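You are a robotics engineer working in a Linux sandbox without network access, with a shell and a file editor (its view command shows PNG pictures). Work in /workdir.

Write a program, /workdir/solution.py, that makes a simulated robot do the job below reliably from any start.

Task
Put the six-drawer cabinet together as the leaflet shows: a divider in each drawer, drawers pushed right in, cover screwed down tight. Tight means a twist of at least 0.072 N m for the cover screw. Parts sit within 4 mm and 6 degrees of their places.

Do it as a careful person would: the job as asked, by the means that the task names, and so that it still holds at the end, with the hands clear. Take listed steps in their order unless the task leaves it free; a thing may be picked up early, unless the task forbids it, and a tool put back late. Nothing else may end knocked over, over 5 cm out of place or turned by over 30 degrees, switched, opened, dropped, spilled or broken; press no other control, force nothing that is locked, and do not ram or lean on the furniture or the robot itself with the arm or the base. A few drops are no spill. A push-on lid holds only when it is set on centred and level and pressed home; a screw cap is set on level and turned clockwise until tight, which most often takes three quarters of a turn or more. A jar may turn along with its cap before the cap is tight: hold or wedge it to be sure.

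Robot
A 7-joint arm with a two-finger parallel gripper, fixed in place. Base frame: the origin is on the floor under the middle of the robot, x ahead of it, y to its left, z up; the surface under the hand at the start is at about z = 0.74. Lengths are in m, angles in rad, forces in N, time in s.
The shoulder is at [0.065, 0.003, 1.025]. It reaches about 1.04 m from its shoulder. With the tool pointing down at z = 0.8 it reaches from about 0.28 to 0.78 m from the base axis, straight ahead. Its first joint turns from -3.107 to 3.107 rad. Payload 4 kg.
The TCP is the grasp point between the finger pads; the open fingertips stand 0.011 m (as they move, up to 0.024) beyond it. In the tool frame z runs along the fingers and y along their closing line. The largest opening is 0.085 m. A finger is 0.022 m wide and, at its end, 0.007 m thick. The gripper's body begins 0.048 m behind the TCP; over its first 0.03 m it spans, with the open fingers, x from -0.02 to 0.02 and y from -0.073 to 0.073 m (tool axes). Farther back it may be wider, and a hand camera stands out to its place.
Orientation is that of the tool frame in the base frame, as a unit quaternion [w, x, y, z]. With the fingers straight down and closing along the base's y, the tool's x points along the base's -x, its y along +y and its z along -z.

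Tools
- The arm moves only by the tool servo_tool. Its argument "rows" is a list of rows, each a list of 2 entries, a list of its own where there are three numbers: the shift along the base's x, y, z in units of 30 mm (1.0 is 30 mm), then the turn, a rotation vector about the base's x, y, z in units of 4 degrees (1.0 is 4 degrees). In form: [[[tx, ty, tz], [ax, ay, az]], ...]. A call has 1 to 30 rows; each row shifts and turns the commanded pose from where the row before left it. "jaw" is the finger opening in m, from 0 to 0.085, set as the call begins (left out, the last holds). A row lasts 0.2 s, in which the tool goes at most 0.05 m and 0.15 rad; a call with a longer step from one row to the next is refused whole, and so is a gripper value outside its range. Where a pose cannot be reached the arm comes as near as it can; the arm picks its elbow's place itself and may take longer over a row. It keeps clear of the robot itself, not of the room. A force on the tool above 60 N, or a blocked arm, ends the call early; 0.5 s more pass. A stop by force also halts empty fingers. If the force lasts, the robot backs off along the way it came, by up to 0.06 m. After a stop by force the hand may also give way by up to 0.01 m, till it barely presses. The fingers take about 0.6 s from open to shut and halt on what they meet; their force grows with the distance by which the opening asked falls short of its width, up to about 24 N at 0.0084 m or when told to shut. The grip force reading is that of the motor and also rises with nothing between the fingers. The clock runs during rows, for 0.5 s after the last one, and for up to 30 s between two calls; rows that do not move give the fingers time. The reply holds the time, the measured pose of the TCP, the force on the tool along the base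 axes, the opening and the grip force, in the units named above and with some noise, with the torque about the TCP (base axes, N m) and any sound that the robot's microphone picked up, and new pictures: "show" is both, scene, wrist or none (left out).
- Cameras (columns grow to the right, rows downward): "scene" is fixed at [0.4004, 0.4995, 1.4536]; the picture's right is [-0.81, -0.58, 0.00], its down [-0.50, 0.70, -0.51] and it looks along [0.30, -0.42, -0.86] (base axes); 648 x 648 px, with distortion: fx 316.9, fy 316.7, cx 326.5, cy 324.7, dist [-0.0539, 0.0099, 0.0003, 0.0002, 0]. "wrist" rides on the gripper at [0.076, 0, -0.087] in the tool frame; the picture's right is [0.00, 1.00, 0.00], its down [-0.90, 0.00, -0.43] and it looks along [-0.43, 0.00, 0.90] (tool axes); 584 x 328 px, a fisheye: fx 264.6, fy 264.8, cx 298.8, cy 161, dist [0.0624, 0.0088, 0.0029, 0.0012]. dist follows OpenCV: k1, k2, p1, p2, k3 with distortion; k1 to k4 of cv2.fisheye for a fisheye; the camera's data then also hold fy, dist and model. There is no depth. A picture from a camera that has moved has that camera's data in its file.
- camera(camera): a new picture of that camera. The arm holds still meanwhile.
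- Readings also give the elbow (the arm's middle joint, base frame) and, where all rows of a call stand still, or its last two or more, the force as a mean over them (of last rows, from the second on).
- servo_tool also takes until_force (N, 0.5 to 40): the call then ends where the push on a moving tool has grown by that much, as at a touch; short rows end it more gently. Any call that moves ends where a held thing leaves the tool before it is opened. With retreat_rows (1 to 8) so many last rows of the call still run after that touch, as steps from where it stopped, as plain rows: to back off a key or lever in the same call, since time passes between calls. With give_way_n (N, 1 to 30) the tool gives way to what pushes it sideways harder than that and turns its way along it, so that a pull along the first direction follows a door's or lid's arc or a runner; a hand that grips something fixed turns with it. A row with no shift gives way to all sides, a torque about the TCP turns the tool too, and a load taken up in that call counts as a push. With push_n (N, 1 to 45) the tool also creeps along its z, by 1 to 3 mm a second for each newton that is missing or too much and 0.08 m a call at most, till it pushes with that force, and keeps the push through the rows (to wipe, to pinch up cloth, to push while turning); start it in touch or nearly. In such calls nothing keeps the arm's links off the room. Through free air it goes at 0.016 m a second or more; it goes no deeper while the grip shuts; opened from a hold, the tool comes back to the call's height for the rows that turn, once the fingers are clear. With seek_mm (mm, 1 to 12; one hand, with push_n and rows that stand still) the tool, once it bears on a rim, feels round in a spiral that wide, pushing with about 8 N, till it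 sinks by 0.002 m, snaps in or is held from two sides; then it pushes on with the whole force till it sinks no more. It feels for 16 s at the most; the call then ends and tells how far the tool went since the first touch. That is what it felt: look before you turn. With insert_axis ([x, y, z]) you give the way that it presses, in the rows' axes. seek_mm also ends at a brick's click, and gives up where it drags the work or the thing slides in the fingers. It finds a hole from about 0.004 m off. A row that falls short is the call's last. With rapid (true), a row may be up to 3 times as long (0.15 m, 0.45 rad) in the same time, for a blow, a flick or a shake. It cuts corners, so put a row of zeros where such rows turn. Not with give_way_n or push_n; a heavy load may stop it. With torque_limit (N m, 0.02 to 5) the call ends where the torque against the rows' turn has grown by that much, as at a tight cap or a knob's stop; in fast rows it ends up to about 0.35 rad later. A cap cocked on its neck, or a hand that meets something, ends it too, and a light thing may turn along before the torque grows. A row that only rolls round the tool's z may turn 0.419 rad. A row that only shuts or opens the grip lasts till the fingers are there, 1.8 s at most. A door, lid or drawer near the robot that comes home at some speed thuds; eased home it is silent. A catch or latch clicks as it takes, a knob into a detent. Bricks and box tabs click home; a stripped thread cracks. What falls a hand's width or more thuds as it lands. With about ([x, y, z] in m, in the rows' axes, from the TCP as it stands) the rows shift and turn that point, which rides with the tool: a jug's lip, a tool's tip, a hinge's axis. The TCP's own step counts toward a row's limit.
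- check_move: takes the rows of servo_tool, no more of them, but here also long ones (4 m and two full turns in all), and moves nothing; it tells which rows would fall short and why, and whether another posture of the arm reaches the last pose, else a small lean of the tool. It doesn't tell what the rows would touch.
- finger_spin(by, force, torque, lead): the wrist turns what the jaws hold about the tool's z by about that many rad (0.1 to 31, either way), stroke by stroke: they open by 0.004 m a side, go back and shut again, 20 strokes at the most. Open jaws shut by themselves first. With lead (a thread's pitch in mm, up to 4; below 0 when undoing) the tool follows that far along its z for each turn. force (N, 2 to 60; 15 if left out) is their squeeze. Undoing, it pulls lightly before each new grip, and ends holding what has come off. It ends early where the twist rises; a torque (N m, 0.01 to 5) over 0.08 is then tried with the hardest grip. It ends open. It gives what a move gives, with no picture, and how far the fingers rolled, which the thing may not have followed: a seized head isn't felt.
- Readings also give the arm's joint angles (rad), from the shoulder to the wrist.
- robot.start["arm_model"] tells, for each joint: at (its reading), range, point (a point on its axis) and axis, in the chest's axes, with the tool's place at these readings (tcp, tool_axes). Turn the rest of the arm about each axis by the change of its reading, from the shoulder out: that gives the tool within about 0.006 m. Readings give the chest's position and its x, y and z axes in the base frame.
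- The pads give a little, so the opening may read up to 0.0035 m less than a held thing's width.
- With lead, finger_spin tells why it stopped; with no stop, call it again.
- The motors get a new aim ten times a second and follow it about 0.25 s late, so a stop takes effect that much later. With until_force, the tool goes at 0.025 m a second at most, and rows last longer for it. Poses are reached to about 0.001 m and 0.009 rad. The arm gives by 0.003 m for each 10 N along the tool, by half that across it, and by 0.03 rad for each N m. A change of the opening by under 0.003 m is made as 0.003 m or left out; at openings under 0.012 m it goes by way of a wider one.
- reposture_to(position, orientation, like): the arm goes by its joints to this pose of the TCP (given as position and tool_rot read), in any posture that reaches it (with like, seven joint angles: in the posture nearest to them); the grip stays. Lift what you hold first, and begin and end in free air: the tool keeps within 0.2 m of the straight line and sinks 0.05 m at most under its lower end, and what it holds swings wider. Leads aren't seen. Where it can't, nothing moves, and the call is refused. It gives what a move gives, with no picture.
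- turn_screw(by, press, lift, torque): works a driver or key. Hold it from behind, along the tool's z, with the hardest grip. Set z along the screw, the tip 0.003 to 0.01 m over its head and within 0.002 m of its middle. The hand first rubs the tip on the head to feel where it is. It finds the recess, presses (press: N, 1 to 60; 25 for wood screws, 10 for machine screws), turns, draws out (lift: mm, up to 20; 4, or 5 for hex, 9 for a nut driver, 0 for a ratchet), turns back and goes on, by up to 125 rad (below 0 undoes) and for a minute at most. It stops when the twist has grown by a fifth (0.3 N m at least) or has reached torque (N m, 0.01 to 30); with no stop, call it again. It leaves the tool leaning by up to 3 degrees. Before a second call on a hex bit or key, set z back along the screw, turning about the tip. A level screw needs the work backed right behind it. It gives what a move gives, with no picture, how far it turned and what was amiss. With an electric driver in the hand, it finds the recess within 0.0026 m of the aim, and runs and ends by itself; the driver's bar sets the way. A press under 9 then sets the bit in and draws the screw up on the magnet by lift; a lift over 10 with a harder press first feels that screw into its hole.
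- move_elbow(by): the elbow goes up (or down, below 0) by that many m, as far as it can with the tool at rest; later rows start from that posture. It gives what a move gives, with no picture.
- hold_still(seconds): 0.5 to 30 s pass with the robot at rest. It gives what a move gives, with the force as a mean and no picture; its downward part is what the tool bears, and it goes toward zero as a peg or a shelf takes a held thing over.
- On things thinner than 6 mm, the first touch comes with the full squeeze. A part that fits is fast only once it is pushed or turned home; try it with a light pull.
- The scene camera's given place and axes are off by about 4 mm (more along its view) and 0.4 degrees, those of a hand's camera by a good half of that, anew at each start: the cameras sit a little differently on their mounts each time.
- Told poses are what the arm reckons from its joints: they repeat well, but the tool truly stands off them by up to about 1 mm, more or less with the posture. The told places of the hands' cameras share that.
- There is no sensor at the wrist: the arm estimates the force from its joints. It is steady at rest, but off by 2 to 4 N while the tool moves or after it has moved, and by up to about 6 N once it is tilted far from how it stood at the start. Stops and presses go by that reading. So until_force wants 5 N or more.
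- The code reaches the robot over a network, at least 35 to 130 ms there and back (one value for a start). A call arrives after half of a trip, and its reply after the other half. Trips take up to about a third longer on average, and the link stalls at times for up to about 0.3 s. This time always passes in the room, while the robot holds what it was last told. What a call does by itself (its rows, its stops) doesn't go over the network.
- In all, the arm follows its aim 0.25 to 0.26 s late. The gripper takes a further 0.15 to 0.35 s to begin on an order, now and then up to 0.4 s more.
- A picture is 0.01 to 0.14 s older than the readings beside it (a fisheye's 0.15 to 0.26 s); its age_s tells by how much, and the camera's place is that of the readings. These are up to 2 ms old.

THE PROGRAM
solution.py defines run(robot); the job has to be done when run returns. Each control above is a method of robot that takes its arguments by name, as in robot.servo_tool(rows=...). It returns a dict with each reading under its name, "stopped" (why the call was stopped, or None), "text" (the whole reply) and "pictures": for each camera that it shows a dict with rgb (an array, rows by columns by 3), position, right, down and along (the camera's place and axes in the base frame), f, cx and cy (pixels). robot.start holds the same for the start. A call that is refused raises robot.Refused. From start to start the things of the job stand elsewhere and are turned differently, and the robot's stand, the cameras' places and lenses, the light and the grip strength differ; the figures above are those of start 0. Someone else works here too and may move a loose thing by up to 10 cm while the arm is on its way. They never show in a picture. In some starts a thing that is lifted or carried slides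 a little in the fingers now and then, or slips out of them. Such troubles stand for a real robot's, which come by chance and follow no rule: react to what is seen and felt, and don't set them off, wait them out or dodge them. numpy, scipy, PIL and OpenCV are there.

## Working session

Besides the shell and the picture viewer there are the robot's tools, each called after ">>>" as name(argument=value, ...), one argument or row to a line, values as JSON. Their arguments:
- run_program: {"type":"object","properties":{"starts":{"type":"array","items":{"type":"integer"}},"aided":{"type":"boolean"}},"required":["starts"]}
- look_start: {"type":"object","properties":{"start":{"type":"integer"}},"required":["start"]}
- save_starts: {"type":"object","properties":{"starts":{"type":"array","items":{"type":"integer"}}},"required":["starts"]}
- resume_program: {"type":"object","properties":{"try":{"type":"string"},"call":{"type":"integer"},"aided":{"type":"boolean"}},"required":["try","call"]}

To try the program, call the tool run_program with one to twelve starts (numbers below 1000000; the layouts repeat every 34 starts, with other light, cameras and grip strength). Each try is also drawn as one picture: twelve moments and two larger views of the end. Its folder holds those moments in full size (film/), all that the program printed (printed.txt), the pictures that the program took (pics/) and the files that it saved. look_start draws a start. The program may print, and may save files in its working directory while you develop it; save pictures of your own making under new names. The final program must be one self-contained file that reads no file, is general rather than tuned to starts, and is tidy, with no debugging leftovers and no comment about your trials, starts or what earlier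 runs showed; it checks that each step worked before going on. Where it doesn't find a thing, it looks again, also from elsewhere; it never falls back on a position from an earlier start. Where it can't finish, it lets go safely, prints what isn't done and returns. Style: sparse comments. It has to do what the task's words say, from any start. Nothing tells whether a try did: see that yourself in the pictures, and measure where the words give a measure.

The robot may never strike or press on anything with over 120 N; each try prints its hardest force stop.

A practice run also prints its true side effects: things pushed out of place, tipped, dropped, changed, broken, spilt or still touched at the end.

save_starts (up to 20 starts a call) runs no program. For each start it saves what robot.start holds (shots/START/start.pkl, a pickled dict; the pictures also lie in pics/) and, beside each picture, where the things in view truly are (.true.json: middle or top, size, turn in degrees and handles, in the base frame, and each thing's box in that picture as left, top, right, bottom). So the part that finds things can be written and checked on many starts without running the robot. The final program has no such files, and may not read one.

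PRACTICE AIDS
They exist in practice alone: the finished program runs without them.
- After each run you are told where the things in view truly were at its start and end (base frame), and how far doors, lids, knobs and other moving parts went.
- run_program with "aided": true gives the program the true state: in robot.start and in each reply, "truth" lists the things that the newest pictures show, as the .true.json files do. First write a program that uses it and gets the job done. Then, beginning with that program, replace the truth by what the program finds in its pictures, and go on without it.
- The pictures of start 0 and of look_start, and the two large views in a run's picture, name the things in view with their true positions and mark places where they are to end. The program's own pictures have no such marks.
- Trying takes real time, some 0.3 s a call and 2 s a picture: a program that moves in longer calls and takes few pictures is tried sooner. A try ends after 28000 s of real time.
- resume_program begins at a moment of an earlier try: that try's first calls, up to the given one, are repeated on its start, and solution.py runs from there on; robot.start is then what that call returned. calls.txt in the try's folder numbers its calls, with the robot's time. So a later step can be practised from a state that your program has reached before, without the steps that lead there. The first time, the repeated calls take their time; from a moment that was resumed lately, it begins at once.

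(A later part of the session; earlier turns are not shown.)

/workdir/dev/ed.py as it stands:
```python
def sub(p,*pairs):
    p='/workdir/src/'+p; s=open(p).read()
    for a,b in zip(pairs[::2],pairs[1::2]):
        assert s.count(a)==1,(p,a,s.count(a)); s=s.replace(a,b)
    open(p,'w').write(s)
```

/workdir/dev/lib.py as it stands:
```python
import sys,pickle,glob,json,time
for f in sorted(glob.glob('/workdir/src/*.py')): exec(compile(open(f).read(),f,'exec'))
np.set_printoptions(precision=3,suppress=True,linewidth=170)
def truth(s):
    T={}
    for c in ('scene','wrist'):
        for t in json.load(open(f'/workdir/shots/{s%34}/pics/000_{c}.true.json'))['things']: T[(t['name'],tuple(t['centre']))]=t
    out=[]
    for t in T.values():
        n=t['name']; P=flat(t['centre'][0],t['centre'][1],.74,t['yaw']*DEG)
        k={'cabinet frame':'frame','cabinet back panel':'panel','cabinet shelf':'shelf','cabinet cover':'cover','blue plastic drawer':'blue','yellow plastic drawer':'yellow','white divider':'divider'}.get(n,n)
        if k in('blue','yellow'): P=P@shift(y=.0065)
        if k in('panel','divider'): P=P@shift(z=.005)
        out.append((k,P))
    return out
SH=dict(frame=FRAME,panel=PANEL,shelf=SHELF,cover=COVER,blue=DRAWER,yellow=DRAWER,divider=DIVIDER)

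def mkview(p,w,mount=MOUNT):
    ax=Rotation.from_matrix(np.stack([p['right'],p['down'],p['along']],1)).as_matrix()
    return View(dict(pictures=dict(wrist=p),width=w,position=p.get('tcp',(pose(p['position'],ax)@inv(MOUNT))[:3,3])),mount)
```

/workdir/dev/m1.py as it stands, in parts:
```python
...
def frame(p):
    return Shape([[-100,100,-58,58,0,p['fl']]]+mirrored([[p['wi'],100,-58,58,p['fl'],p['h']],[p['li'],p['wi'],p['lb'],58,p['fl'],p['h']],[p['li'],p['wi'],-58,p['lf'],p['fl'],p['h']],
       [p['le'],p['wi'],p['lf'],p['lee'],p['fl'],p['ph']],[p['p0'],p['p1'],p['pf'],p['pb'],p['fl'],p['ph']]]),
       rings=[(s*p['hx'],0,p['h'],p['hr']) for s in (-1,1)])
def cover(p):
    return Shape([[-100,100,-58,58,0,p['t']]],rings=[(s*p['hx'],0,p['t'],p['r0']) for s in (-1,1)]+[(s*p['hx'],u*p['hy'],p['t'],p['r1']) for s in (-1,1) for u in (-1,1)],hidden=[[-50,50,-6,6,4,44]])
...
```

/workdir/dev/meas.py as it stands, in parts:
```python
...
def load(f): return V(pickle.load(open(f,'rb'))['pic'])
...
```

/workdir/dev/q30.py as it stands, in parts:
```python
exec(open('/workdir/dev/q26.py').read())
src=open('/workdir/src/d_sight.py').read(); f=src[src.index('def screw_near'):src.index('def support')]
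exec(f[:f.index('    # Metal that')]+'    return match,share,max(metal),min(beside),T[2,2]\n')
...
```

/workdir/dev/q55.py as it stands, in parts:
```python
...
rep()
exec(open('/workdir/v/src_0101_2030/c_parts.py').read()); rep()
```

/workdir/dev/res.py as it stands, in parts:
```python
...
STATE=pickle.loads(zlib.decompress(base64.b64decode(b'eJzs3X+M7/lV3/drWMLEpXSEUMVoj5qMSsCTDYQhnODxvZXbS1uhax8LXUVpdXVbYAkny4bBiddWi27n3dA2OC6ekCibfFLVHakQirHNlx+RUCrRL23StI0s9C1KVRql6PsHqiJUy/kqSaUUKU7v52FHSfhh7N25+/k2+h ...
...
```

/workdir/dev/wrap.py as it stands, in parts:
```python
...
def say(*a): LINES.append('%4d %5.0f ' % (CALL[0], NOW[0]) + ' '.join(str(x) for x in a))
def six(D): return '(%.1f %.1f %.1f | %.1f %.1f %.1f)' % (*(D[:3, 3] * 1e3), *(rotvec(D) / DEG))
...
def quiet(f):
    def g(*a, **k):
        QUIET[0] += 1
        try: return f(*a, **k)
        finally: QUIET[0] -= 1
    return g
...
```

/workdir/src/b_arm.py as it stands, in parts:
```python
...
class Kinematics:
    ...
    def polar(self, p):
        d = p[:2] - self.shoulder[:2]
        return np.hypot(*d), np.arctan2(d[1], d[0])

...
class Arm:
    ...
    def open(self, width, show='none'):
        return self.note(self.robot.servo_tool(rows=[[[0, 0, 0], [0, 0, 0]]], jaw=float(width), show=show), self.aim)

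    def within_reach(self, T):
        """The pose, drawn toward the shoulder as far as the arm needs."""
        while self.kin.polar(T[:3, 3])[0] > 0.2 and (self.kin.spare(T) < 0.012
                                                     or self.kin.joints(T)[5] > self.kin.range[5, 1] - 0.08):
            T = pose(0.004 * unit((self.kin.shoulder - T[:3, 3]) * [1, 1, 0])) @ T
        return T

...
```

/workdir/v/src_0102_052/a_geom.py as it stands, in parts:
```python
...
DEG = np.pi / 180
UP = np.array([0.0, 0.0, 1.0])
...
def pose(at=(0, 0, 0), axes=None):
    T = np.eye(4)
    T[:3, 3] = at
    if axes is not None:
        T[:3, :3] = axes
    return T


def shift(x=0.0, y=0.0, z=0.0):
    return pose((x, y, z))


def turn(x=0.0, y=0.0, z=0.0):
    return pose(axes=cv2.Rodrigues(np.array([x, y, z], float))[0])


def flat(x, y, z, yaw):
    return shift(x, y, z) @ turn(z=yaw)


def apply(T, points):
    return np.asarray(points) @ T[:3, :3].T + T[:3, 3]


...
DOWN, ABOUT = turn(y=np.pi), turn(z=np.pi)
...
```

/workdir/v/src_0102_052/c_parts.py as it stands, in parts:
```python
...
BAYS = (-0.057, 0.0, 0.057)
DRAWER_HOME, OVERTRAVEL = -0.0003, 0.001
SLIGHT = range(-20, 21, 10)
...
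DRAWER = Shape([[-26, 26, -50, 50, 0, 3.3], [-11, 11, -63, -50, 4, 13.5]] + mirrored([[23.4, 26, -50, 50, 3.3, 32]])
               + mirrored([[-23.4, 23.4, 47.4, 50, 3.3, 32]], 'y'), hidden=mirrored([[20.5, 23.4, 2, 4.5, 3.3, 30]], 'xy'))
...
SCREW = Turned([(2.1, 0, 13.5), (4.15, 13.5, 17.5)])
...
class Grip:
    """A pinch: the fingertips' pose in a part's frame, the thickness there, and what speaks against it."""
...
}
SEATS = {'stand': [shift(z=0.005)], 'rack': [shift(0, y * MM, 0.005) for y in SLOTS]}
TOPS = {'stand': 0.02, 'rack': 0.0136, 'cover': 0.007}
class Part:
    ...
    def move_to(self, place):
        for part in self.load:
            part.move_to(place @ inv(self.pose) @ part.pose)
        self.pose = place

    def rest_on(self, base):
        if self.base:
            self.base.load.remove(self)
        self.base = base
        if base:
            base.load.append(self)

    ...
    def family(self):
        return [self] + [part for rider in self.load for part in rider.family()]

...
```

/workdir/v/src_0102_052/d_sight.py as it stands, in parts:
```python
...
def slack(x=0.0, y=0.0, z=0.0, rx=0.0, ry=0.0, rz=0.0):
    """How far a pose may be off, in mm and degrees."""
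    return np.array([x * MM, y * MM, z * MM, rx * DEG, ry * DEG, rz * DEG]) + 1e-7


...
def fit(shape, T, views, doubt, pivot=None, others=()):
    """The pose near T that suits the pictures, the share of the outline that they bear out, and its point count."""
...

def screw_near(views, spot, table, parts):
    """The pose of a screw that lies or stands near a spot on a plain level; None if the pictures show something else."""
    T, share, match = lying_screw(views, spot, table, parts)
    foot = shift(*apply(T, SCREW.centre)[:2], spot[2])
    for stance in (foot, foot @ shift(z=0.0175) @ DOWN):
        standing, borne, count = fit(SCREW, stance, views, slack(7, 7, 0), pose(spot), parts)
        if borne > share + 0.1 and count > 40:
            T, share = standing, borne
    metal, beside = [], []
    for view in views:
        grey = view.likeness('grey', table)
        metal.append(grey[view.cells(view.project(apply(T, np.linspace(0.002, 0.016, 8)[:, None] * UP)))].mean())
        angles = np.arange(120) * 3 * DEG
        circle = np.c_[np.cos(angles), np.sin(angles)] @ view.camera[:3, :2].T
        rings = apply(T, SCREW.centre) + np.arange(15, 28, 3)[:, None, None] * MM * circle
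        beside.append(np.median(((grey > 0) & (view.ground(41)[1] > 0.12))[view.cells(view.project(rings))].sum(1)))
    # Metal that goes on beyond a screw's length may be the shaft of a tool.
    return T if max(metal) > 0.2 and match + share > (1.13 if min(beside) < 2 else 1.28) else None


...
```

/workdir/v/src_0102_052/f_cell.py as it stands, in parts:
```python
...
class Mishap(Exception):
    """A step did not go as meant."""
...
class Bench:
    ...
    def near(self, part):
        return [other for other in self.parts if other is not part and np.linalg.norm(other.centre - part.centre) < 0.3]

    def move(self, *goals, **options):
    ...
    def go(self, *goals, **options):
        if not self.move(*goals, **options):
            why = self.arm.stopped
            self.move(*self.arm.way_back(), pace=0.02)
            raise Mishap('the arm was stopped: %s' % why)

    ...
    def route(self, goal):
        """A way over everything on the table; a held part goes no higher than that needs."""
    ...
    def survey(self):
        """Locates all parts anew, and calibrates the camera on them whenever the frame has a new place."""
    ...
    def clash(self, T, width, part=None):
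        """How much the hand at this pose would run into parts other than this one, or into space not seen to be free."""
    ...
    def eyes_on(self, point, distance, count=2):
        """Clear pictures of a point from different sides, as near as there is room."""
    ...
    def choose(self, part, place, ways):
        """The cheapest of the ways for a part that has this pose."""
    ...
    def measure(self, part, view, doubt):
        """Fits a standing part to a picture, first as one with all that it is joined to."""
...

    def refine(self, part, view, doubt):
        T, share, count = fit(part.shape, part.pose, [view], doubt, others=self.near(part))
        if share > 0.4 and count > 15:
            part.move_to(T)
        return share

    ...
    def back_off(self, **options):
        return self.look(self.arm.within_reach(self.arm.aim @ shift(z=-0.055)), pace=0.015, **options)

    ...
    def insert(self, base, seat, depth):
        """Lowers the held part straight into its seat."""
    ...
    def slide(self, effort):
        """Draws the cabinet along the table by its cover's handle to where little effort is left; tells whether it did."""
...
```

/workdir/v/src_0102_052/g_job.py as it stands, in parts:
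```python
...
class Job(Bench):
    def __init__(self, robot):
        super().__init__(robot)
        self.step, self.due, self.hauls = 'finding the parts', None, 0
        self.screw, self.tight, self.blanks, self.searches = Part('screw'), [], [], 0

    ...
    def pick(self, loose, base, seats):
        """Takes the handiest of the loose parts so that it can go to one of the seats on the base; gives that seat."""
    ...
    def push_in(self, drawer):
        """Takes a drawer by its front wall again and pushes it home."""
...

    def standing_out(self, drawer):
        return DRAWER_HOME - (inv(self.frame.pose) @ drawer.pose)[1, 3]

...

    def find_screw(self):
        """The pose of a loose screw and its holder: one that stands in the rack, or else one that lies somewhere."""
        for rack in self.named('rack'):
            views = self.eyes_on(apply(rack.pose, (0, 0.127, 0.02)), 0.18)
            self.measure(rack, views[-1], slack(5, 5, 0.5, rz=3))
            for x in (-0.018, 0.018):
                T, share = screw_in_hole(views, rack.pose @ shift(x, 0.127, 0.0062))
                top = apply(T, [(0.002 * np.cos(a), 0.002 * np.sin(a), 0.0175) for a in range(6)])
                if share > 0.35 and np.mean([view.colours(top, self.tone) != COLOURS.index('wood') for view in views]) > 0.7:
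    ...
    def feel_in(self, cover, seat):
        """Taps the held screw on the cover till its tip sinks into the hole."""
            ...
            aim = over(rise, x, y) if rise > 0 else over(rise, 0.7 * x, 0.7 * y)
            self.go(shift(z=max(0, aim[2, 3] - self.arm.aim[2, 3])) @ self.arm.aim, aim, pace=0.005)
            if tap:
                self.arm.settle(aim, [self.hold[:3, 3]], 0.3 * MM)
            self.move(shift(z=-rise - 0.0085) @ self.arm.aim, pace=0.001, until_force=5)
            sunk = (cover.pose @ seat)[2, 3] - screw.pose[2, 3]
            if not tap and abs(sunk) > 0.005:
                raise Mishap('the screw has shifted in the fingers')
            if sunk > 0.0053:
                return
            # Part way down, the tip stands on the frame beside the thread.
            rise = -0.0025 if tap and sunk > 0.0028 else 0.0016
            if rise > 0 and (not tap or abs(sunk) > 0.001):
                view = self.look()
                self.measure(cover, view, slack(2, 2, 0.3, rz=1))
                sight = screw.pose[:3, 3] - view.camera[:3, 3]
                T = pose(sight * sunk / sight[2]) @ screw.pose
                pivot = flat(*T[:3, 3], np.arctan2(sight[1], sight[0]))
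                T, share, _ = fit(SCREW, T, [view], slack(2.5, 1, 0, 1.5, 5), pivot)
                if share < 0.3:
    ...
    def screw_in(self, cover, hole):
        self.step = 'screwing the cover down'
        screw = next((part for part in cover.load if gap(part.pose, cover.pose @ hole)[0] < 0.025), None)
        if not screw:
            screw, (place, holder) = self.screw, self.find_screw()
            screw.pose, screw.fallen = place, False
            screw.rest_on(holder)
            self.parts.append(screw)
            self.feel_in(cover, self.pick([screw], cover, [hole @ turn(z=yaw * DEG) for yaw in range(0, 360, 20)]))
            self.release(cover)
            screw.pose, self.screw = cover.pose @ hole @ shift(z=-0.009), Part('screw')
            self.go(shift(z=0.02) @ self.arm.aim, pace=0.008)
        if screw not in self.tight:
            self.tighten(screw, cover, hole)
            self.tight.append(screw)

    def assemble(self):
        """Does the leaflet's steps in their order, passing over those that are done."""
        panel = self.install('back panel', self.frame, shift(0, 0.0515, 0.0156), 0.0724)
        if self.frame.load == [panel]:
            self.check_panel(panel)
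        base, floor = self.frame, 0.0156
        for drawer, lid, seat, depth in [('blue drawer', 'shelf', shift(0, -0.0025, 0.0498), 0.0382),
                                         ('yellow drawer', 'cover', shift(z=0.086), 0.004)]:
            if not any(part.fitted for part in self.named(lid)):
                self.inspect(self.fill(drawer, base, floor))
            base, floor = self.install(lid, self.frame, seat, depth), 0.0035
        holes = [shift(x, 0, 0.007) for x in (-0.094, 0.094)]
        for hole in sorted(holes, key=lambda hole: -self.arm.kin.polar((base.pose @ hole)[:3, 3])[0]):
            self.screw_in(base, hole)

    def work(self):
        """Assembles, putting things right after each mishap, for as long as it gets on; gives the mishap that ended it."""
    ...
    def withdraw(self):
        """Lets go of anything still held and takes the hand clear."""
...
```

```bash
cd /workdir; grep -n "def push_in" -A 22 v/final_040.py; cat dev/mk.py; cat dev/q60.py; cat dev/q61.py; cat dev/rel.py; ls runs | tail -30; ls dev
```

```text
1832:    def push_in(self, drawer):
1833-        """Pushes a drawer in by its knob with shut fingers."""
1834-        home = inv(self.frame.pose) @ drawer.pose
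1835-        start, home[1, 3] = home[1, 3], DRAWER_HOME + 0.001
1836-        knob = shift(0, -0.063, 0.006)
1837-        ways = [(lean / 50, Grip(knob @ turn(x=lean * DEG) @ flat(0, -0.011, 0, yaw * DEG) @ DOWN, 0, 0), None)
1838-                for lean in (0, 10, 20, 30) for yaw in (90, 270)]
1839-        cost, grip, _ = self.choose(drawer, self.frame.pose @ shift(y=start - home[1, 3] - 0.008) @ home, ways)
1840-        if cost < 3:
1841-            before, goal = (self.frame.pose @ shift(y=y) @ home @ grip.pose for y in (start - home[1, 3] - 0.008, 0))
1842-            self.go(*self.route(before @ shift(z=-0.055)), jaw=0)
1843-            self.go(before, pace=0.005, until_force=8)
1844-            self.move(goal, pace=0.002, rest=1, until_force=7)
1845-            self.go(before, before @ shift(z=-0.055), pace=0.01)
1846-
1847-    def inspect(self, drawers):
1848-        """Looks a row over before it is covered: dividers in place, drawers right in."""
1849-        for _ in range(3):
1850-            views = self.eyes_on(drawers[1].centre, 0.22)
1851-            self.measure(self.frame, views[-1], slack(5, 5, 0.5, rz=3))
1852-            for drawer in drawers:
1853-                for part in drawer.family():
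1854-                    doubt = slack(1.5, 12, 0, rz=2) if part is drawer else slack(1, 1, 0, rz=1)
# mk.py run call main.py -> dev/res.py : embeds the last snapshot before the call
import sys,pickle,base64,zlib,glob,numpy as np
run,call=sys.argv[1],int(sys.argv[2])
LOG=pickle.load(open(f'/workdir/runs/{run}/log.pkl','rb'))
S=[e for e in LOG if e[0]=='snap' and e[1]<=call][-1]; print('snap at',S[1]); S=S[2]
st=pickle.load(open('/workdir/shots/%d/start.pkl'%(int(run.split('start')[1])%34),'rb'))
S['start']={k:st[k] for k in ('arm_model','chest axes','chest position')}
open('/workdir/dev/res.py','w').write('import base64,zlib\nSTATE=pickle.loads(zlib.decompress(base64.b64decode(%r)))\n'%base64.b64encode(zlib.compress(pickle.dumps(S)))
 +"def restored(robot):\n    robot.start=dict(STATE['start'],**robot.start); return unsnap(robot,STATE)\n"+open(sys.argv[3]).read())
# q60.py run x y yaw pics... : drawer depths in single pictures of a closed cabinet
exec(open('/workdir/dev/lib.py').read())
import sys
run=sys.argv[1]; x,y,yaw=map(float,sys.argv[2:5])
def pic(n):
    f='/workdir/runs/%s/pics/%03d_wrist.'%(run,n); p=json.load(open(f+'json')); p['rgb']=cv2.imread(f+'png')[:,:,::-1].copy()
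    return mkview(p,0.05,MOUNT)
def cab(T,cover=True):
    F=Part('frame',T); P=[F]
    S=Part('shelf',T@shift(0,-0.0025,0.0498),F); P.append(S)
    if cover: P.append(Part('cover',T@shift(z=0.086),F))
    D=[Part(c+' drawer',T@shift(b,DRAWER_HOME,z)) for c,z in (('blue',0.0156),('yellow',0.0533)) for b in BAYS]
    return F,P,D
for n in sys.argv[5:]:
    cover=n[0]!='o'; n=int(n.strip('o'))
    v=pic(n); F,P,D=cab(flat(x,y,0.74,yaw*DEG),cover)
    T=F.pose
    for d in (slack(8,8,3,rz=4),slack(2,2,2,0.5,0.5,1)): T,s,c=fit(F.whole(),T,[v],d,others=D)
    F,P,D=cab(T,cover); out=[]
    for d in D:
        R,sh,ct=fit(DRAWER,d.pose@shift(y=-0.004),[v],slack(1.2,7,0.3,rz=1),others=P+[o for o in D if o is not d])
        out.append('%5.1f(%.2f,%3d)'%((inv(T)@R)[1,3]*1e3,sh,ct))
    print(n,np.round(T[:3,3],4),'%.1f'%(yaw_of(T)/DEG),'%.2f %d'%(s,c),' '.join(out))
exec(open('/workdir/dev/lib.py').read())
run='053_start64'
def pic(n,w=0.03):
    f='/workdir/runs/%s/pics/%03d_wrist.'%(run,n); p=json.load(open(f+'json')); p['rgb']=cv2.imread(f+'png')[:,:,::-1].copy()
    return mkview(p,w,MOUNT)
V=[pic(n) for n in (696,697,698,699,700)]
best=max((fit(COVER,flat(x,y,0.826,-15*DEG),V,slack(20,20,0,rz=6)) for x in (0.46,0.49,0.52) for y in (0.05,0.08,0.11)),key=lambda r:r[1]); print(best[0][:3,3],yaw_of(best[0])/DEG,best[1:])
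C=best[0]; hole=shift(-0.094,0,0.007)
for v in V:
    T,s,c=fit(COVER,C,[v],slack(3,3,0.3,rz=1.5)); print(s,c,T[:3,3])
    v.camera,v.tool=inv(T@hole)@v.camera,inv(T@hole)@v.tool
R=[]
for az in range(0,360,20):
    for tilt in (20,35,50,65,80,90):
        G=turn(z=az*DEG)@turn(y=tilt*DEG)
        T,s,c=fit(SCREW,G,V,slack(2,2,3,8,8)); R.append((s,c,T))
R.sort(key=lambda r:-r[0])
for s,c,T in R[:6]: print('%.2f %d'%(s,c),T[:3,3]*1e3,apply(T,(0,0,0.0175))*1e3,np.degrees(np.arccos(T[2,2])))
pickle.dump((V,R[0][2]),open('v/q61.pkl','wb'))
# rel.py : paste 'truly, at the end' text on stdin -> places in the frame
import sys,re,numpy as np
for line in sys.stdin:
    T=[(n.strip(),np.array(eval(p)),float(a)) for n,p,a in re.findall(r'([a-z ]+) middle (\[.*?\]), turned (\S+)',line)]
    if not T: continue
    F=[t for t in T if 'frame' in t[0]][0]; a=np.radians(np.mean([F[2]+(t[2]-F[2]+90)%180-90 for t in T if 'drawer' in t[0] or 'cabinet' in t[0]])); R=np.array([[np.cos(a),np.sin(a)],[-np.sin(a),np.cos(a)]])
    print(line[:3],' '.join('%s(%.0f,%.1f)'%(n[0],*(R@(p-F[1])[:2]*1e3+[0,6.8])) for n,p,_ in T if 'drawer' in n))
049_start51
050_start35
051_start121
051_start126
051_start22
051_start25
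051_start35
051_start55
052_start35
052_start55
053_start52
053_start53
053_start56
053_start57
053_start58
053_start59
053_start60
053_start61
053_start62
053_start63
053_start64
053_start66
054_start66
055_start66
056_start64
057_start64
058_start64
059_start64
060_start64
061_start64
base.py
base2.py
c1.py
c2.py
c3.py
c4.py
c5.py
c6.py
calls.py
cam.py
e1.py
e2.py
e3.py
ed.py
ends.py
endv.py
feat.pkl
fix0.pkl
fix1.pkl
fix2.pkl
fv.py
grid.py
kin.py
lib.py
lv.py
ly.py
m1.py
m10.py
m11.py
m12.py
m13.py
m14.py
m15.py
m16.py
m17.py
m18.py
m19.py
m2.py
m3.py
m4.py
m5.py
m6.py
m7.py
m8.py
m9.py
meas.py
mk.py
mont.py
off.py
pv.py
q1.py
q10.py
q11.py
q12.py
q13.py
q14.py
q15.py
q16.py
q17.py
q18.py
q19.py
q2.py
q20.py
q21.py
q22.py
q23.py
q24.py
q25.py
q26.py
q27.py
q28.py
q29.py
q3.py
q30.py
q4.py
q40.py
q41.py
q42.py
q43.py
q44.py
q45.py
q46.py
q47.py
q48.py
q49.py
q5.py
q50.py
q51.py
q52.py
q53.py
q54.py
q55.py
q56.py
q57.py
q58.py
q59.py
q6.py
q60.py
q61.py
q62.py
q7.py
q8.py
q9.py
r.sh
rel.py
res.py
s.sh
sc.py
screws.pkl
st13.py
tab.py
tab2.py
tl.py
up.py
vw.py
wrap.py
zz.py
```

```bash
cd /workdir; cat solution.py | head -60; wc dev/wrap.py; grep -n "def \|^for \|^class " dev/wrap.py | head -40; cat dev/pv.py
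```

```text
def run(robot):
    def say(r):
        print(r['position'], r['force'], r['width'], r['stopped'], [t['centre'] for t in r.get('truth', []) if 'cover screw' in t['name']])
    Z = [[0, 0, 0], [0, 0, 0]]
    say(robot.servo_tool(rows=[[[0, 0, 1.3 / 30], [0, 0, 0]], Z], show='wrist'))
    say(robot.servo_tool(rows=[Z], jaw=0.0205, show='wrist'))
    say(robot.servo_tool(rows=[[[0, 0, 20 / 3 / 30], [0, 0, 0]]] * 3 + [Z, Z], show='wrist'))
 150 1255 9368 dev/wrap.py
6:def say(*a): LINES.append('%4d %5.0f ' % (CALL[0], NOW[0]) + ' '.join(str(x) for x in a))
7:def six(D): return '(%.1f %.1f %.1f | %.1f %.1f %.1f)' % (*(D[:3, 3] * 1e3), *(rotvec(D) / DEG))
9:class Spy:
10:    def __init__(s, r): s.r = r; s.start = r.start; s.Refused = r.Refused
11:    def drop(s, k):
19:    def __getattr__(s, n):
21:        def g(**k):
34:def _vi(s, reply, *a, **k):
39:def nm(sh): return SHN.get(id(sh)) or (sh.boxes, sh.points, sh.tangents)
40:def lab(sh): return SHN.get(id(sh), 'whole%d' % len(sh.boxes))
41:def fit(shape, T, views, doubt, pivot=None, others=(), **k):
47:def quiet(f):
48:    def g(*a, **k):
54:def fit_held(shape, T, view, pivot, others):
60:def plate_end(*a):
63:def calibrate(*a):
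66:def facing(shape, *a):
71:def _c(s, part, *a):
75:def _s(s, *a):
80:def _m(s, *g, **k):
86:def _st(s, goal, points, tol):
91:def trace(cls, n):
93:    def g(s, *a, **k):
109:for n in ('hook_in', 'check_panel', 'take', 'insert', 'release', 'install', 'fetch', 'put_back', 'slot_in', 'lay_down', 'recover', 'set_down', 'screw_in', 'tighten', 'find_screw', 'feel_in', 'transfer', 'inspect', 'push_in', 'hunt', 'drag', 'slide'):
112:def locate(part, views, far, spot, plan, parts):
118:def _h(s, *a):
122:def lying_screw(*a):
125:def _k(s, *a):
128:def snap(J):
132:def unsnap(robot, S):
138:def _s2(s):
143:def print(*a): say('PRINT', *a); _print(*a)
145:def run(robot):
# pv.py run a b [cols] [scale] : wrist pictures by number -> v/a.png
import cv2,glob,numpy as np,re,json,sys
n=lambda p:int(re.findall(r'(\d+)_wrist',p)[0])
P=[p for p in sorted(glob.glob('runs/%s/pics/*_wrist.png'%sys.argv[1]),key=n) if int(sys.argv[2])<=n(p)<=int(sys.argv[3])][:24]
c=int(sys.argv[4]) if len(sys.argv)>4 else 3; s=float(sys.argv[5]) if len(sys.argv)>5 else 1
ims=[]
for p in P:
    im=cv2.resize(cv2.imread(p),None,fx=s,fy=s,interpolation=cv2.INTER_AREA if s<1 else cv2.INTER_CUBIC); j=json.load(open(p[:-3]+'json'))
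    cv2.putText(im,'%d z%.3f'%(n(p),j['position'][2]),(5,20),0,0.6,(0,255,255),2); ims.append(im)
while len(ims)%c: ims.append(0*ims[0])
cv2.imwrite('v/a.png',np.vstack([np.hstack(ims[i:i+c]) for i in range(0,len(ims),c)]))
```

```bash
cd /workdir; sed -n 9,46p dev/wrap.py; sed -n 105,150p dev/wrap.py; ls runs/053_start66/pics | tail -8; sed -n 385,400p runs/053_start66/calls.txt | cut -c1-200; cat dev/ed.py; cat dev/lib.py
```

```text
class Spy:
    def __init__(s, r): s.r = r; s.start = r.start; s.Refused = r.Refused
    def drop(s, k):
        rows = k['rows']
        if FUSE[0] >= len(rows): FUSE[0] -= len(rows); return s.r.servo_tool(**k)
        n, FUSE[0] = FUSE[0], None; Z = [[[0, 0, 0], [0, 0, 0]]]
        if n: s.r.servo_tool(**dict(k, rows=rows[:n], show='none')); CALL[0] += 1
        s.r.servo_tool(rows=(rows[n:n + 3] + Z * 3)[:3], jaw=min(0.085, JOB[0].grip.width + 0.012), until_force=10) if 'until_force' in k else s.r.servo_tool(rows=(rows[n:n + 3] + Z * 3)[:3], jaw=min(0.085, JOB[0].grip.width + 0.012))
        s.r.servo_tool(rows=Z * 3); CALL[0] += 2
        rep = s.r.servo_tool(rows=Z, jaw=0, show=k.get('show', 'none')); rep['stopped'] = 'INJECTED at z %.0f' % (rep['position'][2] * 1e3 - 740); return rep
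    def __getattr__(s, n):
        f = getattr(s.r, n)
        def g(**k):
            try: rep = s.drop(k) if n == 'servo_tool' and FUSE[0] is not None and JOB[0].held and 'jaw' not in k else f(**k)
            except s.Refused as e: say('REFUSED', n, str(e)[:200]); raise
            CALL[0] += 1; NOW[0] = rep.get('time', NOW[0])
            if rep.get('truth'): TRUTH[0] = rep['truth']; LOG.append(('truth', CALL[0], rep['truth']))
            for p in (rep.get('pictures') or {}).values(): p['call'] = CALL[0]
            extra = [l for l in rep.get('text', '').split('\n') if not l.startswith(('time', 'position', 'tool_rot', 'force:', 'torque:', 'width', 'grasp_force', 'joint angles', 'elbow', 'chest', 'truth', 'pictures', 'picture', 'mean force', 'joints allow', 'force stops', 'stops so far')) and l.strip()]
            if 'as much as was asked' in (rep.get('stopped') or ''): say('  touch', rep['stopped'][11:17], 'z%.1f' % (rep['position'][2] * 1e3 - 740))
            elif rep.get('stopped') or extra: say('  !', n, 'z%.0f' % (rep.get('position', [0, 0, 0])[2] * 1e3 - 740), (rep.get('stopped') or '')[:60], '|'.join(e for e in extra if not e.startswith('stopped'))[:130])
            LOG.append(('call', CALL[0], n, k, {a: b for a, b in rep.items() if a not in ('pictures', 'truth', 'text')}))
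            return rep
        return g
_View = View.__init__
def _vi(s, reply, *a, **k):
    _View(s, reply, *a, **k); picture = s.lens; s.call = picture.get('call', 0)
    LOG.append(('view', s.call, dict({a: b for a, b in picture.items() if a != 'rgb'}, tcp=reply['position']), s.width))
View.__init__ = _vi
_fit = fit; QUIET = [0]
def nm(sh): return SHN.get(id(sh)) or (sh.boxes, sh.points, sh.tangents)
def lab(sh): return SHN.get(id(sh), 'whole%d' % len(sh.boxes))
def fit(shape, T, views, doubt, pivot=None, others=(), **k):
    r = _fit(shape, T, views, doubt, pivot, others, **k); P = T if pivot is None else pivot
    if not QUIET[0]:
        say('   fit', len(LOG), lab(shape), six(inv(P) @ r[0] @ inv(T) @ P), '%.2f/%d' % r[1:3])
        LOG.append(('fit', CALL[0], nm(shape), T, [(v.call, v.camera) for v in views], doubt, pivot, [(SHN.get(id(o.shape)), o.pose) for o in others], r))
    return r
        if n == 'release': FUSE[0] = None
        if n == 'install' and CALL[0] > c: say('  => ', r.name, six(inv(s.frame.pose) @ r.pose))
        return r
    setattr(cls, n, g)
for n in ('hook_in', 'check_panel', 'take', 'insert', 'release', 'install', 'fetch', 'put_back', 'slot_in', 'lay_down', 'recover', 'set_down', 'screw_in', 'tighten', 'find_screw', 'feel_in', 'transfer', 'inspect', 'push_in', 'hunt', 'drag', 'slide'):
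    trace(Job, n)
_loc = quiet(locate)
def locate(part, views, far, spot, plan, parts):
    t = time.process_time(); r = _loc(part, views, far, spot, plan, parts); height, table = plan.height, plan.table
    say('LOCATE', len(LOG), part.name, 'spot', (spot * 1e3).round().tolist(), 'at', (apply(r[0], part.shape.centre) * 1e3).round(1).tolist(), 'up', r[0][2, :3].round(2).tolist(), 'merit %.2f' % r[1], '%.0fs' % (time.process_time() - t))
    LOG.append(('locate', CALL[0], part.name, [(v.call, v.camera) for v in views], spot, height, table, [(p.name, p.pose) for p in parts], r, [(v.call, v.camera) for v in far]))
    return r
_hh = Job.head_height
def _h(s, *a):
    r = _hh(s, *a); say('head', r and round(r * 1e3, 1)); return r
Job.head_height = _h
_ls = lying_screw
def lying_screw(*a):
    r = _ls(*a); say('   lying', apply(r[0], SCREW.centre)[:2].round(4).tolist(), round(np.arctan2(r[0][1, 2], r[0][0, 2]) / DEG), round(float(r[1]), 2), round(float(r[2]), 2)); return r
_sp = Plan.specks
def _k(s, *a):
    r = _sp(s, *a); say('specks', a[0], [(round(float(c), 1), *p[:2].round(3).tolist()) for c, p in sorted(r, key=lambda x: -x[0])[:6]]); return r
Plan.specks = _k
def snap(J):
    al = list(dict.fromkeys(J.kit + J.parts))
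    return dict(mount=J.mount, height=J.height, tone=J.tone, worked=J.worked, room=J.room, clutter=np.float16(J.fixtures.data), tight=[al.index(p) for p in J.tight],
                parts=[(p.name, p.pose, al.index(p.base) if p.base else -1, p.fallen, p in J.parts) for p in al])
def unsnap(robot, S):
    J = Job(robot); J.mount, J.height, J.tone, J.worked, J.clutter = S['mount'], S['height'], S['tone'], S['worked'], cKDTree(np.float64(S['clutter']))
    al = J.kit + [Part(p[0]) for p in S['parts'][len(J.kit):]]; J.fixtures = J.clutter; J.room = S['room']; J.tight = [al[i] for i in S['tight']]
    for p, (n, T, b, f, k) in zip(al, S['parts']): p.pose, p.fallen = T, f; p.rest_on(al[b] if b >= 0 else None)
    J.parts = [p for p, r in zip(al, S['parts']) if r[4]]; return J
_sv2 = Bench.survey
def _s2(s):
    if s.fixtures is not None: LOG.append(('snap', CALL[0], snap(s)))
    return _sv2(s)
Bench.survey = _s2
_print = print
def print(*a): say('PRINT', *a); _print(*a)
_run = run
def run(robot):
    t = time.process_time()
    try: (MAIN if 'MAIN' in globals() else _run)(Spy(robot))
    except (Exception, KeyboardInterrupt): say('END', ' '.join(traceback.format_exc().split())[-500:]); _print(LINES[-1][-70:])
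    import resource; say('cpu', round(time.process_time() - t), 'MB', resource.getrusage(resource.RUSAGE_SELF).ru_maxrss // 1024)
    open('log.txt', 'w').write('\n'.join(LINES) + '\n'); pickle.dump(LOG, open('log.pkl', 'wb'))
601_wrist.json
601_wrist.png
602_wrist.json
602_wrist.png
609_wrist.json
609_wrist.png
610_wrist.json
610_wrist.png
385 918.2 s servo_tool
386 920.0 s servo_tool
387 920.9 s servo_tool
388 922.7 s servo_tool
389 923.6 s servo_tool
390 924.4 s servo_tool
391 926.4 s servo_tool
392 927.3 s servo_tool
393 928.5 s servo_tool
394 932.2 s servo_tool
395 938.5 s servo_tool
396 940.0 s servo_tool
397 941.3 s servo_tool
398 942.0 s servo_tool
399 942.9 s servo_tool
400 943.6 s servo_tool
def sub(p,*pairs):
    p='/workdir/src/'+p; s=open(p).read()
    for a,b in zip(pairs[::2],pairs[1::2]):
        assert s.count(a)==1,(p,a,s.count(a)); s=s.replace(a,b)
    open(p,'w').write(s)
import sys,pickle,glob,json,time
for f in sorted(glob.glob('/workdir/src/*.py')): exec(compile(open(f).read(),f,'exec'))
np.set_printoptions(precision=3,suppress=True,linewidth=170)
def truth(s):
    T={}
    for c in ('scene','wrist'):
        for t in json.load(open(f'/workdir/shots/{s%34}/pics/000_{c}.true.json'))['things']: T[(t['name'],tuple(t['centre']))]=t
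    out=[]
    for t in T.values():
        n=t['name']; P=flat(t['centre'][0],t['centre'][1],.74,t['yaw']*DEG)
        k={'cabinet frame':'frame','cabinet back panel':'panel','cabinet shelf':'shelf','cabinet cover':'cover','blue plastic drawer':'blue','yellow plastic drawer':'yellow','white divider':'divider'}.get(n,n)
        if k in('blue','yellow'): P=P@shift(y=.0065)
        if k in('panel','divider'): P=P@shift(z=.005)
        out.append((k,P))
    return out
SH=dict(frame=FRAME,panel=PANEL,shelf=SHELF,cover=COVER,blue=DRAWER,yellow=DRAWER,divider=DIVIDER)

def mkview(p,w,mount=MOUNT):
    ax=Rotation.from_matrix(np.stack([p['right'],p['down'],p['along']],1)).as_matrix()
    return View(dict(pictures=dict(wrist=p),width=w,position=p.get('tcp',(pose(p['position'],ax)@inv(MOUNT))[:3,3])),mount)
```

```bash
cd /workdir; cat > /tmp/e1.py <<'EOF'
import sys; sys.path.insert(0,'/workdir/dev')
from ed import sub
sub('c_parts.py',
"DRAWER_HOME, OVERTRAVEL = -0.0003, 0.001",
"DRAWER_HOME, OVERTRAVEL, STAND_OFF = -0.0003, 0.001, 0.005",
"""SEATS = {'stand'""",
"""# Shut fingers that stand before a drawer's knob, edge-on.
NUDGES = [Grip(shift(0, -0.063 - STAND_OFF, 0.011) @ turn(x=lean * DEG) @ flat(0, -0.011, -0.003, yaw * DEG) @ DOWN, 0,
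               1 + lean / 50) for lean in (0, 8, 14, 22, 30) for yaw in (90, 270)]
SEATS = {'stand'""")
sub('d_sight.py',
"""def screw_near(""",
'''def screw_askew(views, mouth, others):
    """The pose of a screw whose tip has caught in the mouth of a hole, and how well the pictures bear it out."""
    guesses = [mouth @ turn(z=heading * DEG) @ turn(y=tilt * DEG) @ shift(z=-0.003)
               for heading in range(0, 360, 20) for tilt in (12, 30, 48, 66)]
    T, share, _ = max((fit(SCREW, T, views, slack(1.5, 1.5, 2, 8, 8), others=others) for T in guesses), key=lambda r: r[1])
    return flat(*T[:3, 3], np.arctan2(T[1, 2], T[0, 2])) @ turn(y=np.arccos(T[2, 2])), share


def screw_near(''')
sub('f_cell.py',
"""    def refine(self, part, view, doubt):""",
'''    def align(self, part, views, doubt):
        """Measures a part in each of the pictures, and shifts their cameras so that all agree with the last."""
        places = []
        for view in views:
            self.measure(part, view, doubt)
            places.append(part.pose)
        for view, place in zip(views, places):
            view.camera, view.tool = (part.pose @ inv(place) @ T for T in (view.camera, view.tool))
        return views

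    def refine(self, part, view, doubt):''')
s=open('/workdir/src/g_job.py').read()
a=s.index("    def push_in(self, drawer):"); b=s.index("    def standing_out(")
s=s[:a]+'''    def push_in(self, drawer):
        """Pushes a drawer home by its front wall or, where that is covered, by its knob."""
        def easiest():
            ways = [(grip, drawer.pose @ shift(y=out + OVERTRAVEL + STAND_OFF * (grip in NUDGES)) @ grip.pose)
                    for grip in drawer.kind.grips + NUDGES]
            return self.choose(drawer, drawer.pose,
                               [(grip.cost + self.clash(end, grip.width, drawer), grip, end) for grip, end in ways])

        out = self.standing_out(drawer)
        if easiest()[0] >= 3.5:
            self.slide(lambda: easiest()[0] - 1)
        cost, grip, end = easiest()
        if cost < 3.5:
            start = drawer.pose @ grip.pose
            self.go(*self.route(self.arm.within_reach(start @ shift(z=-0.055))), jaw=grip.opening)
            self.go(start @ shift(z=-0.025), start, pace=0.005, until_force=8)
            self.arm.open(0)
            self.move(end @ inv(start) @ self.arm.aim, pace=0.002, rest=1, until_force=7)
            drawer.move_to(drawer.pose @ shift(y=out))
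            if grip in NUDGES:
                self.go(start, pace=0.004)
            self.arm.open(grip.opening)
            self.back_off()

'''+s[b:]
open('/workdir/src/g_job.py','w').write(s)
sub('g_job.py',
"""        self.step, self.due, self.hauls = 'finding the parts', None, 0
""",
"""        self.step, self.due, self.hauls, self.offered = 'finding the parts', None, 0, False
""",
"""    def find_screw(self):""",
'''    def check_front(self):
        """Looks at the front of the finished cabinet, since a jolt may have brought drawers out again."""
        self.step = 'pushing the drawers right in'
        drawers = sorted((part for part in self.frame.family() if part.shape is DRAWER), key=lambda part: -part.pose[2, 3])
        for leeway in (0.002, 0.0025, 0.003):
            views = self.eyes_on(apply(self.frame.pose, (0, -0.075, 0.03)), 0.2, 3)
            self.align(self.frame, views, slack(5, 5, 0.5, rz=3))
            for drawer in drawers:
                fits = [fit(DRAWER, drawer.pose @ shift(y=self.standing_out(drawer) - out), views, slack(1.2, 5, 0.3, rz=1),
                            others=self.near(drawer)) for out in (0.001, 0.009, 0.017)]
                drawer.move_to(max(fits, key=lambda r: r[1])[0])
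            out = [drawer for drawer in drawers if self.standing_out(drawer) > leeway]
            if not out:
                return
            for drawer in out:
                self.push_in(drawer)
        raise Mishap('a drawer does not go right in')

    def left_at(self, cover, hole):
        """The pose and holder of a screw that has come to lean in this hole or to lie beside it; None if there is none."""
        views = self.align(cover, self.eyes_on(apply(cover.pose @ hole, 0.005 * UP), 0.14, 4), slack(5, 5, 0.5, rz=3))
        T, share = screw_askew(views, cover.pose @ hole, [cover])
        if share > 0.42:
            return T, cover
        for y in (0, -0.028, 0.028):
            T = screw_near(views, apply(cover.pose @ hole, (0, y, 0)), self.tone, self.parts)
            if T is not None:
                return T, None

    def find_screw(self):''',
"""            if sunk > 0.0053:
                return
""",
"""            if sunk > 0.0053:
                # Let go under load, or drawn back, a screw may jump out.
                return self.go(shift(z=0.8 * max(0, (self.arm.tool - self.arm.aim)[2, 3])) @ self.arm.aim, rest=1)
""",
"""            screw, (place, holder) = self.screw, self.find_screw()
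""",
"""            screw, (place, holder) = self.screw, self.offered and self.left_at(cover, hole) or self.find_screw()
""",
"""            self.feel_in(cover, self.pick([screw], cover, [hole @ turn(z=yaw * DEG) for yaw in range(0, 360, 20)]))
""",
"""            seat = self.pick([screw], cover, [hole @ turn(z=yaw * DEG) for yaw in range(0, 360, 20)])
            self.offered = True
            self.feel_in(cover, seat)
""",
"""            self.tight.append(screw)
""",
"""            self.tight.append(screw)
            self.offered = False
""",
"""            self.screw_in(base, hole)
""",
"""            self.screw_in(base, hole)
        self.check_front()
""")
EOF
python /tmp/e1.py
sed -i "s/for n in ('hook_in', 'check_panel',/for n in ('check_front', 'left_at', 'hook_in', 'check_panel',/" dev/wrap.py
cat > dev/mk2.py <<'EOF'
# mk2.py start main.py -> dev/res.py : closed cabinet built by hand, for resumes of final-build runs
import sys,pickle,base64,zlib
st=pickle.load(open('/workdir/shots/%d/start.pkl'%(int(sys.argv[1])%34),'rb'))
S={k:st[k] for k in ('arm_model','chest axes','chest position')}
open('/workdir/dev/res.py','w').write('import base64,zlib\nSTATE=pickle.loads(zlib.decompress(base64.b64decode(%r)))\n'%base64.b64encode(zlib.compress(pickle.dumps(S)))+'''
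def closed(robot, x, y, yaw):
    robot.start = dict(STATE, **robot.start); J = Job(robot); JOB[0] = J
    F = J.frame; F.pose = flat(x + 0.012, y, 0.74, yaw * DEG)
    K = lambda n: [p for p in J.kit if p.name == n]
    def put(p, b, T): p.pose = b.pose @ T; p.rest_on(b); return p
    put(K('back panel')[0], F, shift(0, 0.0515, 0.0156)); S = put(K('shelf')[0], F, shift(0, -0.0025, 0.0498)); C = put(K('cover')[0], F, shift(z=0.086))
    D = [put(p, F, shift(b, DRAWER_HOME, 0.0156)) for p, b in zip(K('blue drawer'), BAYS)] + [put(p, S, shift(b, DRAWER_HOME + 0.0025, 0.0035)) for p, b in zip(K('yellow drawer'), BAYS)]
    for p, d in zip(K('divider'), D): put(p, d, shift(z=0.0033))
    holes = sorted([shift(x, 0, 0.007) for x in (-0.094, 0.094)], key=lambda hole: -J.arm.kin.polar((C.pose @ hole)[:3, 3])[0])
    return J, C, holes, put
'''+open(sys.argv[2]).read())
EOF
cat > dev/m20.py <<'EOF'
_so = Job.standing_out
def MAIN(robot):
    J, C, holes, put = closed(robot, 0.414, 0.056, -173)
    J.arm.open(0.0205); J.go(shift(z=0.03) @ J.arm.aim, pace=0.008)
    put(Part('screw'), C, holes[0] @ shift(z=-0.009))
    J.parts = J.frame.family()
    J.survey()
    say('frame', six(J.frame.pose), [p.name for p in J.parts if not p.base])
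    say('left', J.left_at(C, holes[1]))
    J.check_front()
    say('out', [round(J.standing_out(p) * 1e3, 1) for p in J.frame.family() if p.shape is DRAWER])
    J.withdraw()
EOF
sed -n 1,8p dev/wrap.py; sed -n 91,104p dev/wrap.py
cat >> dev/wrap.py <<'EOF'
_ask = quiet(screw_askew)
def screw_askew(views, mouth, others):
    r = _ask(views, mouth, others); say('askew', six(inv(mouth) @ r[0]), 'tilt %.0f share %.2f' % (np.arccos(r[0][2, 2]) / DEG, r[1]))
    LOG.append(('askew', CALL[0], [(v.call, v.camera) for v in views], mouth, r)); return r
EOF
python dev/mk2.py 66 dev/m20.py; V=1 ./build.sh dev dev/res.py
```

```text
# ---- dev logging
import pickle, traceback, time
FUSE = [None]; JOB = [None]; PLAN = [lambda part: None]; LOG = []; LINES = []; CALL = [0]; TRUTH = [None]; NOW = [0]
def say(*a): LINES.append('%4d %5.0f ' % (CALL[0], NOW[0]) + ' '.join(str(x) for x in a))
def six(D): return '(%.1f %.1f %.1f | %.1f %.1f %.1f)' % (*(D[:3, 3] * 1e3), *(rotvec(D) / DEG))
SHN = {id(v): k for k, v in list(globals().items()) if isinstance(v, Shape)}
def trace(cls, n):
    f = getattr(cls, n)
    def g(s, *a, **k):
        JOB[0] = s
        if n in ('install', 'screw_in') and not s.held and not (LOG[-1][0] == 'snap'): LOG.append(('snap', CALL[0], snap(s)))
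        if n == 'take': FUSE[0] = None; a[0].t0 = NOW[0]
        if n != 'install': say(n, *[x.name if isinstance(x, Part) else x if isinstance(x, (str, int)) else 'w%.0f c%.2f %s' % (x.width * 1e3, x.cost, x.sort) if isinstance(x, Grip) else '' for x in a])
        c = CALL[0]
        try: r = f(s, *a, **k)
        except Exception as e:
            if not isinstance(e, (Mishap, s.robot.Refused)): raise KeyboardInterrupt(' '.join(traceback.format_exc().split())[-400:])
            if not hasattr(e, 'said'): e.said = 1; say('  MISHAP in', n, e)
            raise
        if n == 'take': FUSE[0] = PLAN[0](a[0])
2428 solution.py
```

```bash
cd /workdir; cat > /tmp/e2.py <<'EOF'
import sys; sys.path.insert(0,'/workdir/dev')
from ed import sub
sub('c_parts.py',"               1 + lean / 50) for","               0.5 + lean / 80) for")
sub('g_job.py',"""        if easiest()[0] >= 3.5:
            self.slide(lambda: easiest()[0] - 1)
        cost, grip, end = easiest()
        if cost < 3.5:""","""        if easiest()[0] >= 3:
            self.slide(lambda: easiest()[0])
        cost, grip, end = easiest()
        if cost < 3:""",
"(grip.cost + self.clash(end, grip.width, drawer), grip, end)","(grip.cost + 3 * (self.clash(end, grip.width, drawer) >= 3), grip, end)")
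EOF
python /tmp/e2.py; V=1 ./build.sh dev dev/res.py
```

```text
2428 solution.py
```

>>> resume_program(
  try="053_start66",
  call=391,
)

```text
start 66: the program ran to its end; ended at 977 s after 17 calls; force stops 0; side effects: none; picture: runs/062_start66/film.png
truly, at the start (base frame, m): cabinet frame middle [0.413, 0.055, 0.786], turned -173.0 degrees; cabinet back panel middle [0.508, -0.255, 0.78], turned -89.0 degrees; cabinet shelf middle [0.601, -0.189, 0.758], turned -89.0 degrees; blue plastic drawer middle [0.424, 0.278, 0.756], turned -85.0 degrees; white divider middle [0.359, 0.174, 0.758], turned -85.0 degrees; blue plastic drawer middle [0.412, 0.46, 0.756], turned -107.0 degrees; white divider middle [0.393, 0.177, 0.758], turned -85.0 degrees; blue plastic drawer middle [0.587, 0.348, 0.756], turned -88.0 degrees; white divider middle [0.427, 0.18, 0.758], turned -85.0 degrees; yellow plastic drawer middle [0.437, 0.359, 0.756], turned -93.0 degrees; white divider middle [0.461, 0.183, 0.758], turned -85.0 degrees; yellow plastic drawer middle [0.56, 0.267, 0.756], turned -91.0 degrees; white divider middle [0.495, 0.186, 0.758], turned -85.0 degrees; yellow plastic drawer middle [0.643, 0.509, 0.756], turned -61.0 degrees; white divider middle [0.529, 0.189, 0.758], turned -85.0 degrees; cabinet cover middle [0.384, -0.157, 0.762], turned -78.0 degrees
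truly, at the end (base frame, m): cabinet frame middle [0.414, 0.056, 0.786], turned -173.0 degrees; cabinet shelf middle [0.414, 0.059, 0.808], turned 7.0 degrees; blue plastic drawer middle [0.357, 0.056, 0.772], turned -173.0 degrees; blue plastic drawer middle [0.414, 0.064, 0.772], turned -173.0 degrees; blue plastic drawer middle [0.469, 0.074, 0.772], turned -172.0 degrees; yellow plastic drawer middle [0.469, 0.075, 0.81], turned -172.0 degrees; yellow plastic drawer middle [0.413, 0.067, 0.81], turned -172.0 degrees; yellow plastic drawer middle [0.356, 0.057, 0.81], turned -172.0 degrees; cabinet cover middle [0.414, 0.056, 0.848], turned 7.0 degrees; cover screw middle [0.665, 0.096, 0.743], turned -140.0 degrees; cover screw middle [0.507, 0.068, 0.832], turned -22.0 degrees; slotted divider block middle [0.463, 0.183, 0.747], turned -85.0 degrees; slotted panel block middle [0.508, -0.255, 0.75], turned -89.0 degrees
 it was' % root.name) <run_path>.Mishap: the frame is not where it was
```

```bash
cd /workdir; cut -c1-250 runs/062_start66/log.txt | tail -60
```

```text
   2   929    mv err (-0.8 1.4 0.4 | 0.4 0.4 -0.1) z147.7 F [-1.8, 0.4, 0.0] w20.8 q-0.2 -0.1
   3   932    mv err (-0.9 -0.0 0.6 | 0.1 0.1 0.2) z287.6 F [-2.5, 0.7, 0.7] w20.8 q0.1 0.0
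   4   934    mv err (0.4 0.4 0.4 | -0.0 0.1 0.2) z287.4 F [-2.3, 0.4, -1.1] w85.1 q0.1 0.0
   5   936    mv err (0.5 0.9 -0.3 | -0.1 0.4 -0.2) z285.2 F [-3.5, 0.2, -0.7] w85.1 q-0.1 -0.1
   6   939    mv err (0.5 0.9 -0.1 | -0.1 0.0 -0.2) z285.4 F [-2.5, 0.7, -0.5] w85.1 q-0.2 -0.1
   7   941    mv err (0.3 0.4 -0.1 | 0.1 0.0 0.0) z285.1 F [-1.0, -0.5, -1.1] w85.1 q-0.3 -0.2
   8   943    mv err (0.5 0.4 0.4 | -0.2 0.1 -0.1) z288.3 F [-0.9, 0.4, -0.6] w85.1 q-0.5 -0.2
   9   945    mv err (0.1 -0.3 0.3 | -0.1 0.2 -0.3) z296.0 F [-2.2, 1.3, -0.6] w85.1 q-0.6 0.1
  10   947    mv err (0.8 0.4 -0.1 | -0.2 0.0 0.1) z291.1 F [-1.7, 1.3, 1.0] w85.1 q-0.3 -0.1
  11   949    mv err (0.1 0.6 0.3 | -0.1 0.1 0.3) z296.9 F [-1.1, 0.7, -0.9] w85.1 q-0.2 0.1
  12   951    mv err (0.3 -0.2 0.3 | 0.2 0.1 0.2) z291.5 F [-2.3, 0.4, -0.2] w85.1 q-0.0 0.0
  13   953    mv err (0.2 0.5 0.1 | -0.1 0.0 0.0) z295.8 F [-1.2, 1.0, -0.9] w85.1 q0.2 -0.0
  13   953 found frame 0.42(427,58,-173) rack 0.69(441,183,-85) stand 0.60(506,-253,92)
  13   953 frame (427.0 57.6 740.0 | 0.0 -0.0 -172.9) ['frame', 'rack', 'stand']
  13   953 left_at cover 
  14   963    mv err (-0.1 0.1 -0.8 | -0.0 -0.1 -0.1) z137.7 F [-2.7, 0.6, 0.6] w50.6 q-0.4 -2.3
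  15   966    mv err (0.1 -0.5 -0.1 | 0.0 0.0 0.2) z157.3 F [-0.9, 1.2, -1.1] w50.6 q-0.2 -0.7
  16   972    mv err (0.5 1.0 -0.4 | 0.2 -0.1 0.0) z157.0 F [-2.4, 2.1, -1.3] w50.6 q-0.5 -0.3
  17   977    mv err (-1.2 0.7 -0.6 | 0.2 -0.1 -0.1) z156.8 F [-3.1, 0.6, -0.3] w50.6 q-0.8 0.2
  17   977    fit 31 whole90 (0.6 2.1 0.0 | 0.0 0.0 -0.1) 0.28/288
  17   977   MISHAP in left_at the frame is not where it was
  17   977 END ) ~~~~~~~~~^^^^^^^^^^^^^ File "solution.py", line 2348, in g try: r = f(s, *a, **k) ~^^^^^^^^^^^^ File "solution.py", line 2055, in left_at views = self.align(cover, self.eyes_on(apply(cover.pose @ hole, 0.005 * UP), 0.14, 4), slack(5,
  17   977 cpu 5 MB 223
```

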